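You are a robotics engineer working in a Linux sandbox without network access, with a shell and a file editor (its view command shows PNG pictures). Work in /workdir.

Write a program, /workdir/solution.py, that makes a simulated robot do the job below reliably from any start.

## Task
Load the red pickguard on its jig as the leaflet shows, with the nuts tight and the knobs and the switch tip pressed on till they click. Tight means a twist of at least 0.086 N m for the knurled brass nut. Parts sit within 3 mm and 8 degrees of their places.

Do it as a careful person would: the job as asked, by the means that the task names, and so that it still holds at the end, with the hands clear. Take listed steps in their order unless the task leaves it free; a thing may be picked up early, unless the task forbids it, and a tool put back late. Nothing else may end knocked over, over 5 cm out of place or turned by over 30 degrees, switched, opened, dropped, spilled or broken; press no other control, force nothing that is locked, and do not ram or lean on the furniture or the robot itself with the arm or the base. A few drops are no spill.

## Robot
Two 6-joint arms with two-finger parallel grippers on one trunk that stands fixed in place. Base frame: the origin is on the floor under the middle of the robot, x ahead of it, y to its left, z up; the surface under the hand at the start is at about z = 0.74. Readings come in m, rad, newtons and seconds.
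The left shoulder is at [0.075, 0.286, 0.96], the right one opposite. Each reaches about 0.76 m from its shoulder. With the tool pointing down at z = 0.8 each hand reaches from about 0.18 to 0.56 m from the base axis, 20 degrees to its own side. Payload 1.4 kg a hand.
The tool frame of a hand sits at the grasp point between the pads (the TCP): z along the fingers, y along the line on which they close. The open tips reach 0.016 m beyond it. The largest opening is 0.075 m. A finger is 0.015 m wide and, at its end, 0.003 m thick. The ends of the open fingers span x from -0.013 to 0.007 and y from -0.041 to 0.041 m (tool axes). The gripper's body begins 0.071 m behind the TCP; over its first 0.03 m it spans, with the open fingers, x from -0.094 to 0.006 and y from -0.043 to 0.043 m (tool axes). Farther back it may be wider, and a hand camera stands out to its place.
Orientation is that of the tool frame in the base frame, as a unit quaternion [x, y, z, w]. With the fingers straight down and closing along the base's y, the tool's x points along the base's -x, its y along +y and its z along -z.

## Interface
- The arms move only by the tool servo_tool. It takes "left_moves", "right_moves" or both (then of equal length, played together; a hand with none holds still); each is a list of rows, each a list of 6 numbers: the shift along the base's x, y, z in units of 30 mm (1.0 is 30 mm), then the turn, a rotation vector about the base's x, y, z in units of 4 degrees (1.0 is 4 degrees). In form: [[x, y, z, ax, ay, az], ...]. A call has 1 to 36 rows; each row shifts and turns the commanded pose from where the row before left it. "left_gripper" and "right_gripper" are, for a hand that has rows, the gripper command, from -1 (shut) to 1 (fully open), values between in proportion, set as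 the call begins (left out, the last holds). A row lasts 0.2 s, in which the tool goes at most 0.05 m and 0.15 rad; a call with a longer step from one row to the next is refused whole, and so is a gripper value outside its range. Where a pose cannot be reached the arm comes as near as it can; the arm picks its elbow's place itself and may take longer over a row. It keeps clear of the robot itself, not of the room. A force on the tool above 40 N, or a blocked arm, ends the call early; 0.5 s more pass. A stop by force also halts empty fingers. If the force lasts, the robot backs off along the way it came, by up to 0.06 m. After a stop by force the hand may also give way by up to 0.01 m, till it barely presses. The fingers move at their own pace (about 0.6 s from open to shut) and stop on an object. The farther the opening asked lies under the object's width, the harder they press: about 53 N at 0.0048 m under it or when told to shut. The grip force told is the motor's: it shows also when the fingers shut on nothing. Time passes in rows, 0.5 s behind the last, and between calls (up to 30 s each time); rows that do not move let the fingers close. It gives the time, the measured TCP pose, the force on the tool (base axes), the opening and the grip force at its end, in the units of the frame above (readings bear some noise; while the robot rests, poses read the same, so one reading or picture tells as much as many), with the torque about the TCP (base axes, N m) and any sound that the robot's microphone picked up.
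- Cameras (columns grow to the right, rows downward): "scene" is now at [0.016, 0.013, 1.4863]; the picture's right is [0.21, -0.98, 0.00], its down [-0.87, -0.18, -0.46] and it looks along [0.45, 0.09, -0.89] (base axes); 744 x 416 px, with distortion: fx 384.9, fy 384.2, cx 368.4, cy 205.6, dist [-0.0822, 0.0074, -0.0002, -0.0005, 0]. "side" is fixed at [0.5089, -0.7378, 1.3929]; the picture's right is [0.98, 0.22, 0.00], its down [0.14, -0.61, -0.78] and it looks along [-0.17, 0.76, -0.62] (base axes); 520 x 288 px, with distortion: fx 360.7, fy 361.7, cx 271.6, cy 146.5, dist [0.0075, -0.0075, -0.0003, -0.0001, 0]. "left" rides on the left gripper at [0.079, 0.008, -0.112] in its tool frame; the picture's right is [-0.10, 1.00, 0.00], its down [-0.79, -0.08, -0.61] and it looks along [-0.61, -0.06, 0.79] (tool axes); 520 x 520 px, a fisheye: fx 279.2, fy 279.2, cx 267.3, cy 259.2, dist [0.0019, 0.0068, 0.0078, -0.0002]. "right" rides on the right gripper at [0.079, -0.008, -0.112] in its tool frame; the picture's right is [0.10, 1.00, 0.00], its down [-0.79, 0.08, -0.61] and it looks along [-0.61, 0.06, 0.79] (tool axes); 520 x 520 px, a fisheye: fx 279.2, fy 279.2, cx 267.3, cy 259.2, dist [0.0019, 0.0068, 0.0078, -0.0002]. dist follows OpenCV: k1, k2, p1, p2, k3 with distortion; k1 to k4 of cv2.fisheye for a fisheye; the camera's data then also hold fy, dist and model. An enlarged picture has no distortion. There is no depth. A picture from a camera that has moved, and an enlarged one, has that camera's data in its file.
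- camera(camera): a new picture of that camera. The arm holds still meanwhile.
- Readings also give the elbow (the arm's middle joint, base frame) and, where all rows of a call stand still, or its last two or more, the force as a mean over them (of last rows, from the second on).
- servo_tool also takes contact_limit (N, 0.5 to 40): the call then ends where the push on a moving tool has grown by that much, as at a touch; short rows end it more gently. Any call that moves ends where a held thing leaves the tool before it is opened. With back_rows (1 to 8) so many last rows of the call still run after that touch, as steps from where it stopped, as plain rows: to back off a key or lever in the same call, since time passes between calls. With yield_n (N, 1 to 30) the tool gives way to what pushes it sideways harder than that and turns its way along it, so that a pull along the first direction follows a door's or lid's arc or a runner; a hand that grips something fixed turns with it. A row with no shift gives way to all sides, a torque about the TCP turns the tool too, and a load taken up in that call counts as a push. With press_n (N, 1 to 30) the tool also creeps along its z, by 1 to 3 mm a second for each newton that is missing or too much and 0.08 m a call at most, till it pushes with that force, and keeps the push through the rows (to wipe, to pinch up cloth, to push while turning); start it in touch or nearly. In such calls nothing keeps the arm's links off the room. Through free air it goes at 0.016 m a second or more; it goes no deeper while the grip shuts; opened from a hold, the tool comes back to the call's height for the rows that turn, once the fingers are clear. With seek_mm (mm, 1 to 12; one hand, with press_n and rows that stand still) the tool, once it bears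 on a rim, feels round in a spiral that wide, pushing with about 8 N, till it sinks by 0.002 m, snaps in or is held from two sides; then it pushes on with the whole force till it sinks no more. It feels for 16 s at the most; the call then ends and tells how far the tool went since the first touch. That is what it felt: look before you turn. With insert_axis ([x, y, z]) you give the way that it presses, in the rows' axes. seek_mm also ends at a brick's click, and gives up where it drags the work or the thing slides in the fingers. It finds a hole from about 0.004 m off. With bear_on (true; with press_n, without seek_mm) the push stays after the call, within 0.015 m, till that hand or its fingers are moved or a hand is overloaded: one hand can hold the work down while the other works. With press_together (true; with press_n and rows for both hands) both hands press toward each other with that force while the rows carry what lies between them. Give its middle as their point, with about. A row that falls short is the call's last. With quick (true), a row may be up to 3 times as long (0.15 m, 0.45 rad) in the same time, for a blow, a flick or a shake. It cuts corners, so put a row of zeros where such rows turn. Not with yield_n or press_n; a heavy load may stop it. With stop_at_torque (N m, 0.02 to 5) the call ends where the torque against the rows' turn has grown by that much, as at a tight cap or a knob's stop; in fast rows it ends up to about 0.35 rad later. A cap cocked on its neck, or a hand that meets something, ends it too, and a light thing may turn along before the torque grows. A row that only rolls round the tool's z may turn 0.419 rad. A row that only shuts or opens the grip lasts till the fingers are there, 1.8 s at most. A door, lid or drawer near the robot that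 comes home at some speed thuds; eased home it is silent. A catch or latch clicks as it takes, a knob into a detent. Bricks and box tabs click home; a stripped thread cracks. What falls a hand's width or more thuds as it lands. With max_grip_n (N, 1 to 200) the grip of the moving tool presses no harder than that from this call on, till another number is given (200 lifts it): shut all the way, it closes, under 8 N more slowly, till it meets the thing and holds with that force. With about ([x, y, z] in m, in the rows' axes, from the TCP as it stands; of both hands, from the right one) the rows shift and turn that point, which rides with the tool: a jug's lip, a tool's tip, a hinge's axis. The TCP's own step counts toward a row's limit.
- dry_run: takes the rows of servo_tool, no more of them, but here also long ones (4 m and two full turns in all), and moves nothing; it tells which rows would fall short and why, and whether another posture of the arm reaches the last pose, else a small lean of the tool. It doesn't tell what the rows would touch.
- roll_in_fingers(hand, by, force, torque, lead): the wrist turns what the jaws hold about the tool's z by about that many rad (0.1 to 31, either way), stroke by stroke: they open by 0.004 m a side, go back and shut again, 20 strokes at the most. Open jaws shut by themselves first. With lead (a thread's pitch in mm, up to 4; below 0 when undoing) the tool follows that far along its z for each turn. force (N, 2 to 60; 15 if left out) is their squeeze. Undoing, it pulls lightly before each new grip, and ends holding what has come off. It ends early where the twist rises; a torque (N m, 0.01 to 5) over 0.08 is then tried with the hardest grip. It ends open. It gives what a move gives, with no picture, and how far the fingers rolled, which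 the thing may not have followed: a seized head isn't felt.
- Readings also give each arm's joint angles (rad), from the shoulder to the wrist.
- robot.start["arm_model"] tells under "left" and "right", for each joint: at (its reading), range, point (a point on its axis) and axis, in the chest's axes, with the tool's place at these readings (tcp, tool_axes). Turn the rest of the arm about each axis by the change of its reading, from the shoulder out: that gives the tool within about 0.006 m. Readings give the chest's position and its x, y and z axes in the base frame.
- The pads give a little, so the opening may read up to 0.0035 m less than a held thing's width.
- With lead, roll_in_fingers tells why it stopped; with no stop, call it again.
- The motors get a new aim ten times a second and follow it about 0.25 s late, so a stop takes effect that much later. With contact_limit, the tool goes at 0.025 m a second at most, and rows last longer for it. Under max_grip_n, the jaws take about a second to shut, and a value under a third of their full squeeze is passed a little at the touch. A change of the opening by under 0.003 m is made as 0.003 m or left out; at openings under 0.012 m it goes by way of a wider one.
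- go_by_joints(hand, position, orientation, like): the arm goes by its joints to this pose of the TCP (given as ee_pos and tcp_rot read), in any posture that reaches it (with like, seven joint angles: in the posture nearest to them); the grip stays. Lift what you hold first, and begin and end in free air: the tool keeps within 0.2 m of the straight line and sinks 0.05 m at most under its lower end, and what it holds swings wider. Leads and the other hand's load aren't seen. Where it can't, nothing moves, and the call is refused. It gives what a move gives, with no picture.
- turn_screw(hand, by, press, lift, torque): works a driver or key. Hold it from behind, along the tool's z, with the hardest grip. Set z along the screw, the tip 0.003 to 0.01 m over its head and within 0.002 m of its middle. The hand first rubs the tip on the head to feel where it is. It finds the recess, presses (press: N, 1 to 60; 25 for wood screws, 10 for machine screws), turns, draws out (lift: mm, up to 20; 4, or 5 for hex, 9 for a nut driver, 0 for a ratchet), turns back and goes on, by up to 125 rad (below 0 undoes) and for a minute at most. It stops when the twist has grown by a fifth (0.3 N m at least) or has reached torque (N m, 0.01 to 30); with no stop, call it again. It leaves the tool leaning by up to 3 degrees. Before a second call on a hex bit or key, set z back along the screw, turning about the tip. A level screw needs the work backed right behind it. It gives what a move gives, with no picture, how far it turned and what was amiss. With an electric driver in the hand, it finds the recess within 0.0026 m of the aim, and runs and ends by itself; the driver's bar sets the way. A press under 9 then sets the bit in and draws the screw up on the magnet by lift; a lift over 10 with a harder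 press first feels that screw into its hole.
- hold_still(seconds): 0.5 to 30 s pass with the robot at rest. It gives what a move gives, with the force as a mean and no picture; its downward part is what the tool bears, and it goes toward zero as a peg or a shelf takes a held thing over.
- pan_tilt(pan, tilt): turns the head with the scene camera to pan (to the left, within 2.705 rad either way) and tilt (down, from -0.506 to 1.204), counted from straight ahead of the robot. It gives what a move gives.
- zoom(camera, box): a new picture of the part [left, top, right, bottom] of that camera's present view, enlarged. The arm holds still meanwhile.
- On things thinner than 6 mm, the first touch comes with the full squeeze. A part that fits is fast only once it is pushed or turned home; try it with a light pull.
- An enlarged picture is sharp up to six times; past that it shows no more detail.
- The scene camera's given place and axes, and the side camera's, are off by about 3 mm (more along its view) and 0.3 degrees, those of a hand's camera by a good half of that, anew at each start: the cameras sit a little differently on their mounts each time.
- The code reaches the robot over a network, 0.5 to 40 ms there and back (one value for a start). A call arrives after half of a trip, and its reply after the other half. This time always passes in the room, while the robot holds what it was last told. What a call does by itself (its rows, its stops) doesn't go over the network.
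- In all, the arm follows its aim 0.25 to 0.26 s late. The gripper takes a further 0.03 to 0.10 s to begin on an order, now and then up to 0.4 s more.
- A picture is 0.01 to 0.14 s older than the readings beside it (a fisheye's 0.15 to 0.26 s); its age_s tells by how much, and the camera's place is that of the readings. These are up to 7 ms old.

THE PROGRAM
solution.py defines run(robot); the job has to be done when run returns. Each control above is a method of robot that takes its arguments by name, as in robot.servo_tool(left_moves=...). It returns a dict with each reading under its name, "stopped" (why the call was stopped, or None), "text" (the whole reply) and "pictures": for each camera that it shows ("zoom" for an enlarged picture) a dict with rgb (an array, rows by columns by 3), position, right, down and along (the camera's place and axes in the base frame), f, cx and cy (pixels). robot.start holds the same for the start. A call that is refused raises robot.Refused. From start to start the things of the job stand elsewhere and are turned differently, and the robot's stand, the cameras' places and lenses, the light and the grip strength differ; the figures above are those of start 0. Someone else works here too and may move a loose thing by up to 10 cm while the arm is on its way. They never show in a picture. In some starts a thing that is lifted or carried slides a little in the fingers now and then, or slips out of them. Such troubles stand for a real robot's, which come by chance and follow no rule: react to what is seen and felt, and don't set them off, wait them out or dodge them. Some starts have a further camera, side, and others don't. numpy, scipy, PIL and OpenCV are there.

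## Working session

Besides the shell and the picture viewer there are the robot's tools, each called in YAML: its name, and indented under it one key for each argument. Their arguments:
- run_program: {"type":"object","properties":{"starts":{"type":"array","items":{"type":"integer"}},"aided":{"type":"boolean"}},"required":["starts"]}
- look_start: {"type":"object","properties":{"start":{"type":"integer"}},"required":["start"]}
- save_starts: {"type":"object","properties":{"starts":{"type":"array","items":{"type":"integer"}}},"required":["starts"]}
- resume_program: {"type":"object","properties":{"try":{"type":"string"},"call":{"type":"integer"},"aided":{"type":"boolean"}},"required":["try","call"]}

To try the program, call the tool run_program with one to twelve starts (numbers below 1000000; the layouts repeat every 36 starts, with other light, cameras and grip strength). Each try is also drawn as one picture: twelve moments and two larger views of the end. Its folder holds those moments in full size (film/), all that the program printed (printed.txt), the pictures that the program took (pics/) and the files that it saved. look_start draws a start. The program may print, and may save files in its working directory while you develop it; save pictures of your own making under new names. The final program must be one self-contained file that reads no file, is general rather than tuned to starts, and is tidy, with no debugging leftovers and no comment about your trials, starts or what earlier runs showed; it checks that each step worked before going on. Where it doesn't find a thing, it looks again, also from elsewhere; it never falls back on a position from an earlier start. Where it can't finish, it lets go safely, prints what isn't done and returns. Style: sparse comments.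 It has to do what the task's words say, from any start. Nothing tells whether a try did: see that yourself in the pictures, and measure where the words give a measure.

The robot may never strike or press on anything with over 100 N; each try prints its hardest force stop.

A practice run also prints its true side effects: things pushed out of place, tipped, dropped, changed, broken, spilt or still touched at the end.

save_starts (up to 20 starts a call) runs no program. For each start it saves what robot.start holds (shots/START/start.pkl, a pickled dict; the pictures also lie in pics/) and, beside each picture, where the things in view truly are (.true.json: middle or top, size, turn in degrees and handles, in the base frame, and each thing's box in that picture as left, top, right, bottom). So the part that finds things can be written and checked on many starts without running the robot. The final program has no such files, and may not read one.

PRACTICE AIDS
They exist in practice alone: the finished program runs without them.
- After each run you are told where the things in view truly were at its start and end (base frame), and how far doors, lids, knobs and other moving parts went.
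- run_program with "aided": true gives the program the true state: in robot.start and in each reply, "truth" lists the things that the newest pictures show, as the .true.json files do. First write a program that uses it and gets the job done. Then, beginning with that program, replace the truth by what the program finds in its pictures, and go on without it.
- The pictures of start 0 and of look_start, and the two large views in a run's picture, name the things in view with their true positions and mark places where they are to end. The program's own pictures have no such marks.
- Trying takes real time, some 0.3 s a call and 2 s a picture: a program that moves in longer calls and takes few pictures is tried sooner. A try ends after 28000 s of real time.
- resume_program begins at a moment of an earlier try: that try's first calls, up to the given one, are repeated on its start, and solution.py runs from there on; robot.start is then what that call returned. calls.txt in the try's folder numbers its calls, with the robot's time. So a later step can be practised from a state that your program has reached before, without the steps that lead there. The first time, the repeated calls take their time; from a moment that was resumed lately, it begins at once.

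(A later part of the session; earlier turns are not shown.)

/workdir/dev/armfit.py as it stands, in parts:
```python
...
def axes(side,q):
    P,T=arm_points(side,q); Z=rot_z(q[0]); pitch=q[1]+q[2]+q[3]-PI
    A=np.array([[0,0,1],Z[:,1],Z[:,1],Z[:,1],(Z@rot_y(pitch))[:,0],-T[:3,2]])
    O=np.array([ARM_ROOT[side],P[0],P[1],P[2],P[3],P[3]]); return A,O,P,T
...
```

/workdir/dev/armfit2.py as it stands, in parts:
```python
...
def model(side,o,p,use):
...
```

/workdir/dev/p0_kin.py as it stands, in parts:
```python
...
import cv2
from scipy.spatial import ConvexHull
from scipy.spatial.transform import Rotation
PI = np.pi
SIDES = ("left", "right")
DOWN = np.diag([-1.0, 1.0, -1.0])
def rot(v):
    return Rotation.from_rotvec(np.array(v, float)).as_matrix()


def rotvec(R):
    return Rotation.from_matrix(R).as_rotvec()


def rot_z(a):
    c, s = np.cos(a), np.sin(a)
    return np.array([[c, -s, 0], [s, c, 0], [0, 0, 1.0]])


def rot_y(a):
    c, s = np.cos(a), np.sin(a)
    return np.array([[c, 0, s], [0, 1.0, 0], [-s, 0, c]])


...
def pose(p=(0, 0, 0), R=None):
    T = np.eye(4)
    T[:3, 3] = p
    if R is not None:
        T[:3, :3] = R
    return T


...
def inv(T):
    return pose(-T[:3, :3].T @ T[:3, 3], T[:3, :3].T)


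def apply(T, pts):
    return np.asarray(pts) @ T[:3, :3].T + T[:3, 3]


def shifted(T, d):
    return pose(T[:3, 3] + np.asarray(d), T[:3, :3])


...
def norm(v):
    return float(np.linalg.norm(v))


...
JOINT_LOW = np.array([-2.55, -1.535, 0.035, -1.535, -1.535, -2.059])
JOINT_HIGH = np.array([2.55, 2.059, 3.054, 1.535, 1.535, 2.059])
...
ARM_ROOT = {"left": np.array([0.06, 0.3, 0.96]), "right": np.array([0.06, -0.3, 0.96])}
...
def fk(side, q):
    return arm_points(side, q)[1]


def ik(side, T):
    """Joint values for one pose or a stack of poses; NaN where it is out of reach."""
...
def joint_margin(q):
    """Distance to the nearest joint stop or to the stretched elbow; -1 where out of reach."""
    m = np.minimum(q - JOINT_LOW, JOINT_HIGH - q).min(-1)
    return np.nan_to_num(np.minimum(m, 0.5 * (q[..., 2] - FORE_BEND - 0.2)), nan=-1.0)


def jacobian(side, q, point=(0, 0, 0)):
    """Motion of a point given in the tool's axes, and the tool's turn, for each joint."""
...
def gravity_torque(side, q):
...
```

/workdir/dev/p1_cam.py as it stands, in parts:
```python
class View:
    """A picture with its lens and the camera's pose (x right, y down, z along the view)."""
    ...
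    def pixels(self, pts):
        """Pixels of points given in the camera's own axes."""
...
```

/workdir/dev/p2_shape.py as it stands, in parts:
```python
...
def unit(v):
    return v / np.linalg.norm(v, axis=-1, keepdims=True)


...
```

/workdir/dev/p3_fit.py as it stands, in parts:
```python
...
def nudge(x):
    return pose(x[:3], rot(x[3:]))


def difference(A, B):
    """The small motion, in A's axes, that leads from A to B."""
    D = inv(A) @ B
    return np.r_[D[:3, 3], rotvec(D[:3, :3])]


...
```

View /workdir/pics/a.png

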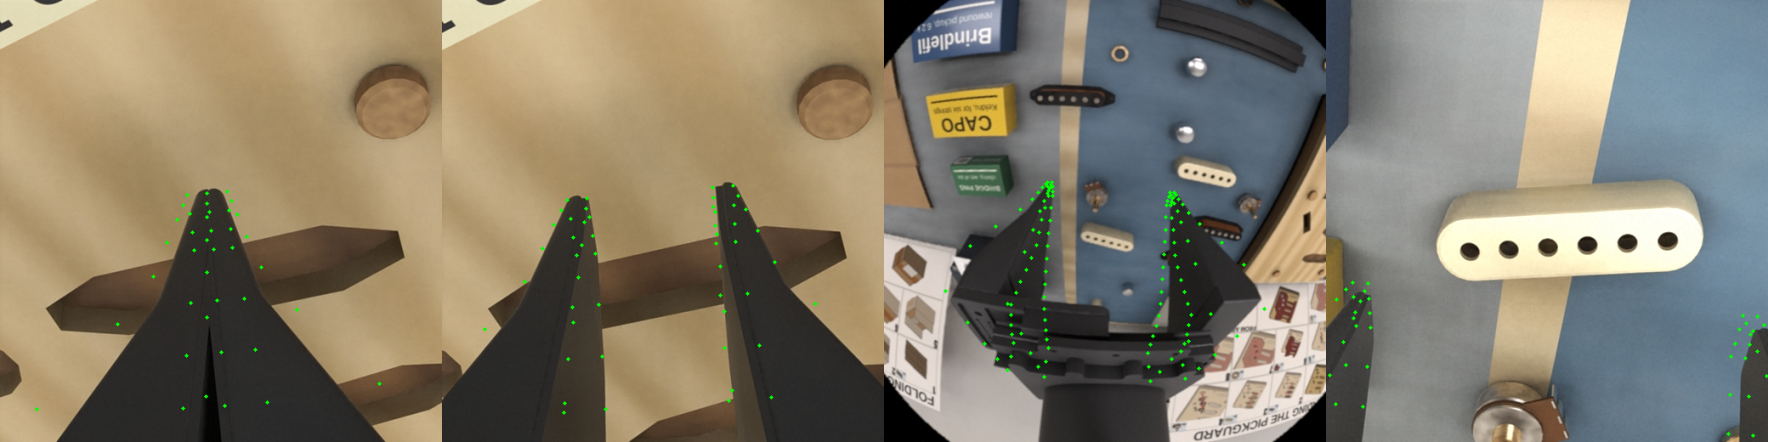

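```bash
cd /workdir/dev; cat > p6_arm.py <<'E'


FULL_OPENING = 0.075
STIFFNESS = np.array([80.0, 80.0, 80.0, 10.0, 10.0, 10.0])
SLACK = np.array([2.3, 0.7, 0.3, 0.3, 1.0, 0.5]) * 1e-3
# Calibration: joint offsets, the root's displacement, the camera's displacement, sag for each N m.
MODEL_MEAN = np.r_[np.zeros(18), 0, 0.7, 0.7, 5, 20, 0] * 1e-3
MODEL_SIGMA = np.r_[30, 30, 30, 60, 60, 60, 10, 10, 10, 12, 12, 12, 2, 2, 2, 3.5, 3.5, 3.5, 0.1, 0.5, 0.7, 4, 15, 0.1] * 1e-3


class Failed(Exception):
    pass


def eased(q0, q1, side, step=0.035, turn=0.11):
    """Joint values along a straight way in joint space, slow at both ends."""
    probes = [fk(side, q0 + (q1 - q0) * s) for s in np.linspace(0, 1, 7)]
    gaps = np.array([difference(a, b) for a, b in zip(probes, probes[1:])])
    n = 6 * max(np.linalg.norm(gaps[:, :3], axis=1).max() / step, np.linalg.norm(gaps[:, 3:], axis=1).max() / turn)
    speeds = np.ones(int(np.ceil(n)) + 2)
    speeds[[0, -1]], speeds[-2] = 0.3, 0.7
    return [q0 + (q1 - q0) * s for s in np.cumsum(speeds) / speeds.sum()]


class Arm:
    """One arm: its readings, where they put the hand in the workplace, and moves that allow for friction."""

    def __init__(self, robot, side):
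        self.robot, self.side = robot, side
        self.model, self.drift = MODEL_MEAN.copy(), np.eye(4)
        self.play, self.bias, self.drag = np.zeros(6), np.zeros(6), np.zeros(6)
        self.q = None
        self.read(robot.start)
        self.aim, self.lost = fk(side, self.q), True
        self.opening = FULL_OPENING

    def read(self, reply):
        j = np.array(reply[self.side + "_joint angles"])[[0, 1, 3, 4, 5, 6]] - [0, 0, 0, 0, PI / 2, 0]
        q = j * ([-1, 1, 1, 1, 1, 1] if self.side == "left" else [1, 1, 1, 1, -1, -1])
        T, J = fk(self.side, q), jacobian(self.side, q)
        turn = Rotation.from_quat(reply[self.side + "_tcp_rot"]).as_matrix() @ T[:3, :3].T
        miss = np.r_[reply[self.side + "_ee_pos"] - T[:3, 3], rotvec(turn)]
        spread = np.diag([0.01, 0.01, 0.01, 1.5, 1.5, 1.5])
        self.note(q + J.T @ np.linalg.solve(J @ J.T + spread, miss))
        self.width, self.reply = reply[self.side + "_width"], reply
        return reply

    def note(self, q):
        if self.q is not None:
            self.play = np.clip(self.play + q - self.q, -SLACK, SLACK)
        self.q = q

    def true_pose(self, q, play, model):
        bent = q - play + model[:6] + model[18:] * gravity_torque(self.side, q)
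        return self.root(model) @ fk(self.side, bent)

    def root(self, model):
        return self.drift @ pose(ARM_ROOT[self.side]) @ nudge(model[6:12]) @ pose(-ARM_ROOT[self.side])

    def tool(self, q=None):
        return self.true_pose(self.q if q is None else q, self.play, self.model)

    def rough_joints(self, T):
        return ik(self.side, inv(self.root(self.model)) @ T) - self.model[:6] - self.model[18:] * [0, 9, 5, 0.5, 0, 0]

    def joints(self, T):
        q = ik(self.side, inv(self.root(self.model)) @ T) - self.model[:6]
        if not np.isfinite(q).all():
            raise Failed("a pose is out of reach")
        q = q - self.model[18:] * gravity_torque(self.side, q)
        return q + np.clip(self.play + q - self.q, -SLACK, SLACK)

    def friction(self, q):
        load = np.abs(gravity_torque(self.side, q))
        return np.array([3.0, 1.3 * load[1], 8.0, 3.5 + 5 * load[3], 5.0, 5.0]) * 1e-3 + self.drag

    def resync(self):
        """Makes the commanded pose known again, and takes off any push."""
        self.aim, self.lost = fk(self.side, self.q + self.bias), False
        self.read(self.robot.go_by_joints(hand=self.side, position=self.aim[:3, 3].tolist(),
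                                          orientation=Rotation.from_matrix(self.aim[:3, :3]).as_quat().tolist()))

    def rows(self, aims):
        rows = []
        for q in aims:
            T = fk(self.side, np.clip(q, JOINT_LOW + 0.002, JOINT_HIGH - 0.002))
            row = np.r_[(T[:3, 3] - self.aim[:3, 3]) / 0.03, rotvec(T[:3, :3] @ self.aim[:3, :3].T) / np.radians(4)]
            parts = int(max(norm(row[:3]) / 1.6, norm(row[3:]) / 2.1)) + 1
            rows += [(row.round(9) / parts).tolist()] * parts
            self.aim = T
        return rows

    def send(self, aims, still=0, **options):
        """Plays joint aims; tells whether all of them ran."""
        if self.lost:
            self.resync()
        rows = self.rows(aims) + [[0.0] * 6] * still
        for i in range(0, len(rows), 36):
            reply = self.read(self.robot.servo_tool(**{self.side + "_moves": rows[i:i + 36]}, **options))
            if reply["stopped"] or any("out of reach" in key for key in reply):
                self.lost = True
                return False
        return True

    def follow(self, path, push=None, still=1, **options):
        """Goes through these joint values, each joint led by its friction; push adds a force row by row."""
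        aims, before, start = [], self.q, self.q
        for i, q in enumerate(path):
            way = np.clip((q - before) / 0.0006, -1, 1) * (np.abs(path[-1] - start) + 4 * np.abs(q - before) > 0.002)
            aims.append(q + way * self.friction(q) + self.bias + (0 if push is None else push[i]))
            before = q
        for q in path[:-1]:
            self.note(q)
        done = self.send(aims, still, **options)
        if done and push is None:
            self.learn(aims[-1], way, 0.15)
        return done

    def learn(self, aim, way, rate):
        miss = np.clip(aim - self.q - way * self.friction(self.q) - self.bias, -0.008, 0.008) * (np.abs(way) == 1)
        self.bias = np.clip(self.bias + rate * miss, -0.02, 0.02)
        self.drag = np.clip(self.drag + rate * miss * way, -0.002, 0.008)

    def step(self, change):
        """One small move of some joints; the others rest in the middle of their friction."""
        way = np.sign(change)
        aim = self.q + change + way * self.friction(self.q) + self.bias
        self.send([aim])
        self.learn(aim, way, 0.25)

    def line(self, T, step=0.012):
        A = self.tool()
        shift, turn = T[:3, 3] - A[:3, 3], rotvec(T[:3, :3] @ A[:3, :3].T)
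        speeds = np.ones(int(max(norm(shift) / step, norm(turn) / 0.08)) + 2)
        speeds[-1] = 0.4
        return [self.joints(pose(A[:3, 3] + s * shift, rot(s * turn) @ A[:3, :3])) for s in np.cumsum(speeds) / speeds.sum()]

    def move(self, T, step=0.012, **options):
        if not self.follow(self.line(T, step), **options):
            raise Failed("the %s arm was stopped" % self.side)

    def settle(self, T, within=0.001, tries=4):
        for _ in range(tries):
            miss = difference(self.tool(), T)
            if norm(miss[:3]) < within and norm(miss[3:]) < 8 * within:
                return
            change = self.joints(T) - self.q
            reach = np.linalg.norm(jacobian(self.side, self.q)[:3], axis=0) + 0.05
            self.step(change * (np.abs(change) * reach > 0.45 * within))

    def yielding(self, force, point, torque=(0, 0, 0)):
        """How far the joints' aims must lie beyond the joints for a point of the tool to push with this force."""
        return jacobian(self.side, self.q, point).T @ np.r_[force, torque] / STIFFNESS

    def grip_options(self, opening):
        self.opening = float(np.clip(opening, 0, FULL_OPENING))
        return {self.side + "_gripper": 2 * self.opening / FULL_OPENING - 1}

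    def grip(self, opening, **options):
        self.send([], still=1, **self.grip_options(opening), **options)

    def picture(self, point, radius):
        """An enlarged picture of a ball round a point, with the camera's true pose."""
        lens = self.lens()
        local = apply(inv(lens.T), point)
        half = float(np.clip(lens.f[0] * np.arctan2(radius, norm(local)), 42, 200))
        u, v = np.clip(lens.pixels(local), half, lens.w - half)
        reply = self.robot.zoom(camera=self.side, box=[u - half, v - half, u + half, v + half])
        if self.side + "_ee_pos" in reply:
            self.read(reply)
        view = View(reply["pictures"]["zoom"])
        view.arm, view.mount, view.width = self, inv(fk(self.side, self.q)) @ view.T, self.width
        view.q, view.play = self.q, self.play
        self.place_view(view)
        return view

    def mount_error(self, model):
        return pose(CAMERA_PLACE) @ nudge(model[12:18]) @ pose(-CAMERA_PLACE)

    def place_view(self, view):
        view.tool = self.true_pose(view.q, view.play, self.model)
        view.T = view.tool @ self.mount_error(self.model) @ view.mount

    def lens(self, tool=None):
        view = View(self.robot.start["pictures"][self.side])
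        first = pose(self.robot.start[self.side + "_ee_pos"],
                     Rotation.from_quat(self.robot.start[self.side + "_tcp_rot"]).as_matrix())
        view.T = (self.tool() if tool is None else tool) @ self.mount_error(self.model) @ inv(first) @ view.T
        return view

    def calibrate(self, sightings, anchor):
        """Fits the model to pictures of a thing at anchor: each gives its pose from the camera and how sure that is."""
        def misses(model):
            out = [(model - MODEL_MEAN) / MODEL_SIGMA]
            for view, seen, weight in sightings:
                camera = self.true_pose(view.q, view.play, model) @ self.mount_error(model) @ view.mount
                out.append(weight @ difference(camera @ seen, anchor))
            return np.concatenate(out)

        self.model = least_squares(misses, self.model, x_scale=MODEL_SIGMA, loss="soft_l1", f_scale=2.0, max_nfev=8).x
        return float(np.sqrt(np.mean(misses(self.model) ** 2)))


CAMERA_PLACE = np.array([0.079, 0.0, -0.112])
E
cat > p7_plan.py <<'E'


CELL = 0.001
MAP_LOW, MAP_SIZE = np.array([0.0, -0.75]), (1000, 1600)
SLAB_LOW, SLAB_HIGH = np.array([-0.3, -0.435, 0.798]), np.array([0.163, 0.435, 0.863])
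HAND_FAR = np.linalg.norm(HAND[:, [0, 2]] - [2, 16], axis=1) * MM
LEANS = np.radians([-30, -22, -12, 0, 12, 22, 32, 42, 50])
HOVER = 0.028


def map_cells(xy):
    return np.round((np.asarray(xy)[..., :2] - MAP_LOW) / CELL).astype(np.int32)


class Relief:
    """The heights of all that stands on the table, and copies of them that are widened by some mm."""

    def __init__(self, ground, things):
        self.heights = ground.copy()
        for thing in things:
            for solid in thing.shape.solids:
                corners = apply(thing.pose, solid.corners)
                cells = map_cells(corners)
                low = np.clip(cells.min(0), 0, MAP_SIZE)
                patch = self.heights[low[0]:cells[:, 0].max() + 1, low[1]:cells[:, 1].max() + 1]
                if patch.size:
                    mask = cv2.fillConvexPoly(np.zeros(patch.shape, np.uint8), cv2.convexHull((cells - low)[:, ::-1].astype(np.int32)), 1)
                    patch[mask > 0] = np.maximum(patch[mask > 0], corners[:, 2].max())
        self.widened = {}

    def height(self, pts, spread):
        if spread not in self.widened:
            self.widened[spread] = cv2.dilate(self.heights, cv2.getStructuringElement(cv2.MORPH_ELLIPSE, (2 * spread + 1,) * 2))
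        cells = np.clip(map_cells(pts), 0, np.array(MAP_SIZE) - 1)
        return self.widened[spread][cells[..., 0], cells[..., 1]]

    def room(self, tools, opening, spread=2):
        """How far each of these hands could sink before it comes too near to anything."""
        pts = hand_in(tools, opening)
        near = HAND_FAR < 0.045
        gaps = [pts[:, part, 2] - self.height(pts[:, part], s) - 0.05 * np.maximum(HAND_FAR[part] - 0.012, 0)
                for part, s in ((near, spread), (~near, spread + 6))]
        return np.minimum(gaps[0].min(1), gaps[1].min(1))


def hand_in(tools, opening):
    pts = np.einsum("nij,pj->npi", tools[:, :3, :3], HAND[:, :3] * MM) + tools[:, None, :3, 3]
    return pts + (np.reshape(opening, (-1, 1)) * HAND[:, 3])[..., None] * tools[:, None, :3, 1]


def slab_gap(arm, tools, opening):
    """Distance from the robot's own platform, by the worse of the true pose and the read one."""
    gaps = np.full(len(tools), 0.1)
    near = np.flatnonzero(tools[:, 0, 3] < 0.36)
    if len(near):
        opening = np.broadcast_to(opening, len(tools))[near]
        read = tools[near] @ inv(arm.tool(MIDDLE[arm.side])) @ fk(arm.side, MIDDLE[arm.side])
        for version in (tools[near], read):
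            pts = hand_in(version, opening)
            outside = np.maximum(SLAB_LOW - pts, pts - SLAB_HIGH)
            gap = np.linalg.norm(np.maximum(outside, 0), axis=-1) + np.minimum(outside.max(-1), 0)
            gaps[near] = np.minimum(gaps[near], gap.min(1))
    return gaps


MIDDLE = {side: np.array([0, 0.35, 0.9, 0.9, 0, 0]) for side in SIDES}
HOME = np.array([0, 0.2, 1.55, 1.2, 0, 0])
PARKED = {"left": np.array([1.9, 0.2, 1.55, 1.39, 0, 0]), "right": np.array([-1.9, 0.2, 1.55, 1.39, 0, 0])}


def finger_pose(point, direction, lean):
    """The tool's pose with its lowest corner at point's height and the fingertips' middle over point."""
    R = rot_y(-lean) @ DOWN
    side = np.c_[FINGER_SIDE[:, 0], np.zeros(len(FINGER_SIDE)), FINGER_SIDE[:, 1]] @ R.T
    rim = np.vstack([np.linspace(side[i - 1], side[i], 60) for i in range(3)])
    tip = rim[rim[:, 2] < rim[:, 2].min() + 3.5]
    turn = rot_z(direction - PI / 2)
    return pose(point - turn @ [(tip[:, 0].min() + tip[:, 0].max()) / 2, 0, tip[:, 2].min()] * MM, turn @ R)


Grasps = namedtuple("Grasps", "poses widths leans costs")


def upright_grasps(kind):
    """Tool poses in the axes of an upright part."""
    rows = []
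    for grip in kind.grips:
        for direction in np.radians(grip.directions):
            for place in grip.places:
                for lean in LEANS:
                    T = finger_pose(np.array([place, 0, grip.tips]) * MM, direction, lean)
                    rows.append((T, grip.width * MM, lean, grip.cost + 0.01 * abs(place) + 0.6 * (lean - 0.1) ** 2))
    return Grasps(*map(np.array, zip(*rows)))


def gape(width):
    return np.minimum(width + 0.014, FULL_OPENING)


def ease(arm, tools, widths, relief, rise=HOVER):
    """The cost of bringing the hand down to each of these poses; infinite where it can't be done."""
    shape = tools.shape[:-2]
    tools, opening = tools.reshape(-1, 4, 4), np.broadcast_to(gape(widths), shape).ravel()
    above = pose((0, 0, rise)) @ tools
    margin = np.minimum(joint_margin(arm.rough_joints(tools)), joint_margin(arm.rough_joints(above)))
    cost = np.full(len(tools), np.inf)
    for chunk in np.array_split(np.flatnonzero(margin > 0.035), 1 + len(tools) // 4000):
        chunk = chunk[relief.room(tools[chunk], opening[chunk]) > -0.0005]
        gap = np.minimum(slab_gap(arm, tools[chunk], opening[chunk]), slab_gap(arm, above[chunk], opening[chunk]))
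        tight = relief.room(tools[chunk], opening[chunk], 6) < -0.0005
        cost[chunk] = (np.where(gap > 0.005, 0, np.inf) + 40 * np.maximum(0.02 - gap, 0) + 0.6 * tight
                       + 5 * np.maximum(0.2 - margin[chunk], 0))
    return cost.reshape(shape)


Leg = namedtuple("Leg", "arm grasp width goal final")


def plan_legs(arms, grasps, start, goals, spots, relief, last=None, depth=3):
    """The cheapest first carry on the way from start to one of the goals, by way of spots on the table.

    last(arm) gives an extra cost for each goal and grasp of the final carry."""
    def costs(poses):
        return np.array([ease(arm, poses[:, None] @ grasps.poses, grasps.widths, relief) for arm in arms])

    at_start, at_goal = costs(start[None])[:, 0], costs(goals)
    if last:
        at_goal = at_goal + np.array([last(arm) for arm in arms])
    finish = at_goal.min(1) + grasps.costs
    direct = at_start + finish
    a, g = np.unravel_index(direct.argmin(), direct.shape)
    best = (direct[a, g], Leg(arms[a], grasps.poses[g], grasps.widths[g], goals[at_goal[a, :, g].argmin()], True))
    if best[0] > 1.0 and len(spots):
        at_spot = costs(spots) + 0.5 * grasps.costs
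        remaining = (at_spot + finish[:, None]).min((0, 2))
        for _ in range(depth - 2):
            onward = (at_spot + remaining[:, None]).min(1)
            remaining = np.minimum(remaining, 1.2 + (at_spot + onward[:, None]).min((0, 2)))
        total = 1.2 + at_start[:, None] + at_spot + remaining[:, None]
        a, s, g = np.unravel_index(total.argmin(), total.shape)
        if total[a, s, g] < best[0]:
            best = (total[a, s, g], Leg(arms[a], grasps.poses[g], grasps.widths[g], spots[s], False))
    return best[1] if np.isfinite(best[0]) else None


def route(arm, goal, relief, opening, load=None):
    """Joint values from where the arm is to goal, over whatever stands between; load is points in the tool's axes."""
    def lifted(q, rise):
        T = arm.tool(q)
        inward = unit(np.r_[ARM_ROOT[arm.side][:2] - T[:2, 3], 0])
        for pull in (0.0, 0.3, -0.5, 0.8):
            raised_q = arm.rough_joints(shifted(T, rise * (inward * pull + [0, 0, 1]))) - arm.rough_joints(T) + q
            if joint_margin(raised_q) > 0.02 and slab_gap(arm, arm.tool(raised_q)[None], opening)[0] > 0.005:
                return raised_q
        return q

    def spare(a, b):
        tools = np.array([arm.tool(a + (b - a) * s) for s in np.linspace(0, 1, int(np.abs(b - a).max() / 0.025) + 2)])
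        room = relief.room(tools, opening, 8).min()
        if load is not None:
            pts = np.einsum("nij,pj->npi", tools[:, :3, :3], load) + tools[:, None, :3, 3]
            room = min(room, (pts[..., 2] - relief.height(pts, 8)).min())
        return min(room, 2 * slab_gap(arm, tools, opening).min())

    ways = [[lifted(arm.q, rise), lifted(goal, rise)] for rise in (0, 0.012, 0.025, 0.045, 0.07, 0.1, 0.14)]
    for a, b in ways[2::2]:
        middle = np.r_[(a[0] + b[0]) / 2, HOME[1:4] + [0.15, 0, -0.2], (a[4:] + b[4:]) / 2]
        ways += [[a, middle, b], [a, np.r_[a[0], middle[1:4], a[4:]], np.r_[b[0], middle[1:4], b[4:]], b]]
    best = (-np.inf, None)
    for way in ways:
        room = min(spare(a, b) for a, b in zip(way, way[1:]))
        if room > best[0] + 0.001:
            best = (room, way)
        if room > 0.012:
            break
    if best[0] < 0:
        raise Failed("there is no clear way for the %s arm" % arm.side)
    stops = [arm.q] + best[1] + [goal]
    return [q for a, b in zip(stops, stops[1:]) if np.abs(b - a).max() > 1e-4 for q in eased(a, b, arm.side)] or [goal]
E
sed -i 's/^from scipy.spatial import ConvexHull/from scipy.optimize import least_squares\nfrom scipy.spatial import ConvexHull/' p0_kin.py
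python - <<'E'
import pickle
log=pickle.load(open('/workdir/runs/009_start15/log.pkl','rb'))
import glob
for d in ('005_start0','006_start6','009_start15'):
    L=pickle.load(open(f'/workdir/runs/{d}/log.pkl','rb'))
    ks={k for e in L if e['kind']=='move' for k in e['r'] if 'left_' not in k and 'right_' not in k}
    print(d,[k for k in ks if 'reach' in k or 'short' in k])
E
head -5 ../runs/012_start0/calls.txt | cut -c1-200; ls ../runs/012_start0 ../runs/012_start0/pics | head -30
```

```text
005_start0 []
006_start6 ['left hand out of reach, approached as far as the arm can']
009_start15 ['left hand out of reach, approached as far as the arm can']
1 4.8 s servo_tool
2 6.3 s servo_tool
3 6.3 s camera
4 10.2 s servo_tool
5 10.2 s camera
../runs/012_start0:
calls.txt
dry.pkl
film
film.png
log.pkl
pics
printed.txt
solution.py

../runs/012_start0/pics:
000_left.json
000_left.png
000_right.json
000_right.png
000_scene.json
000_scene.png
000_side.json
000_side.png
004_right.json
004_right.png
006_right.json
006_right.png
009_scene.json
009_scene.png
010_side.json
010_side.png
```

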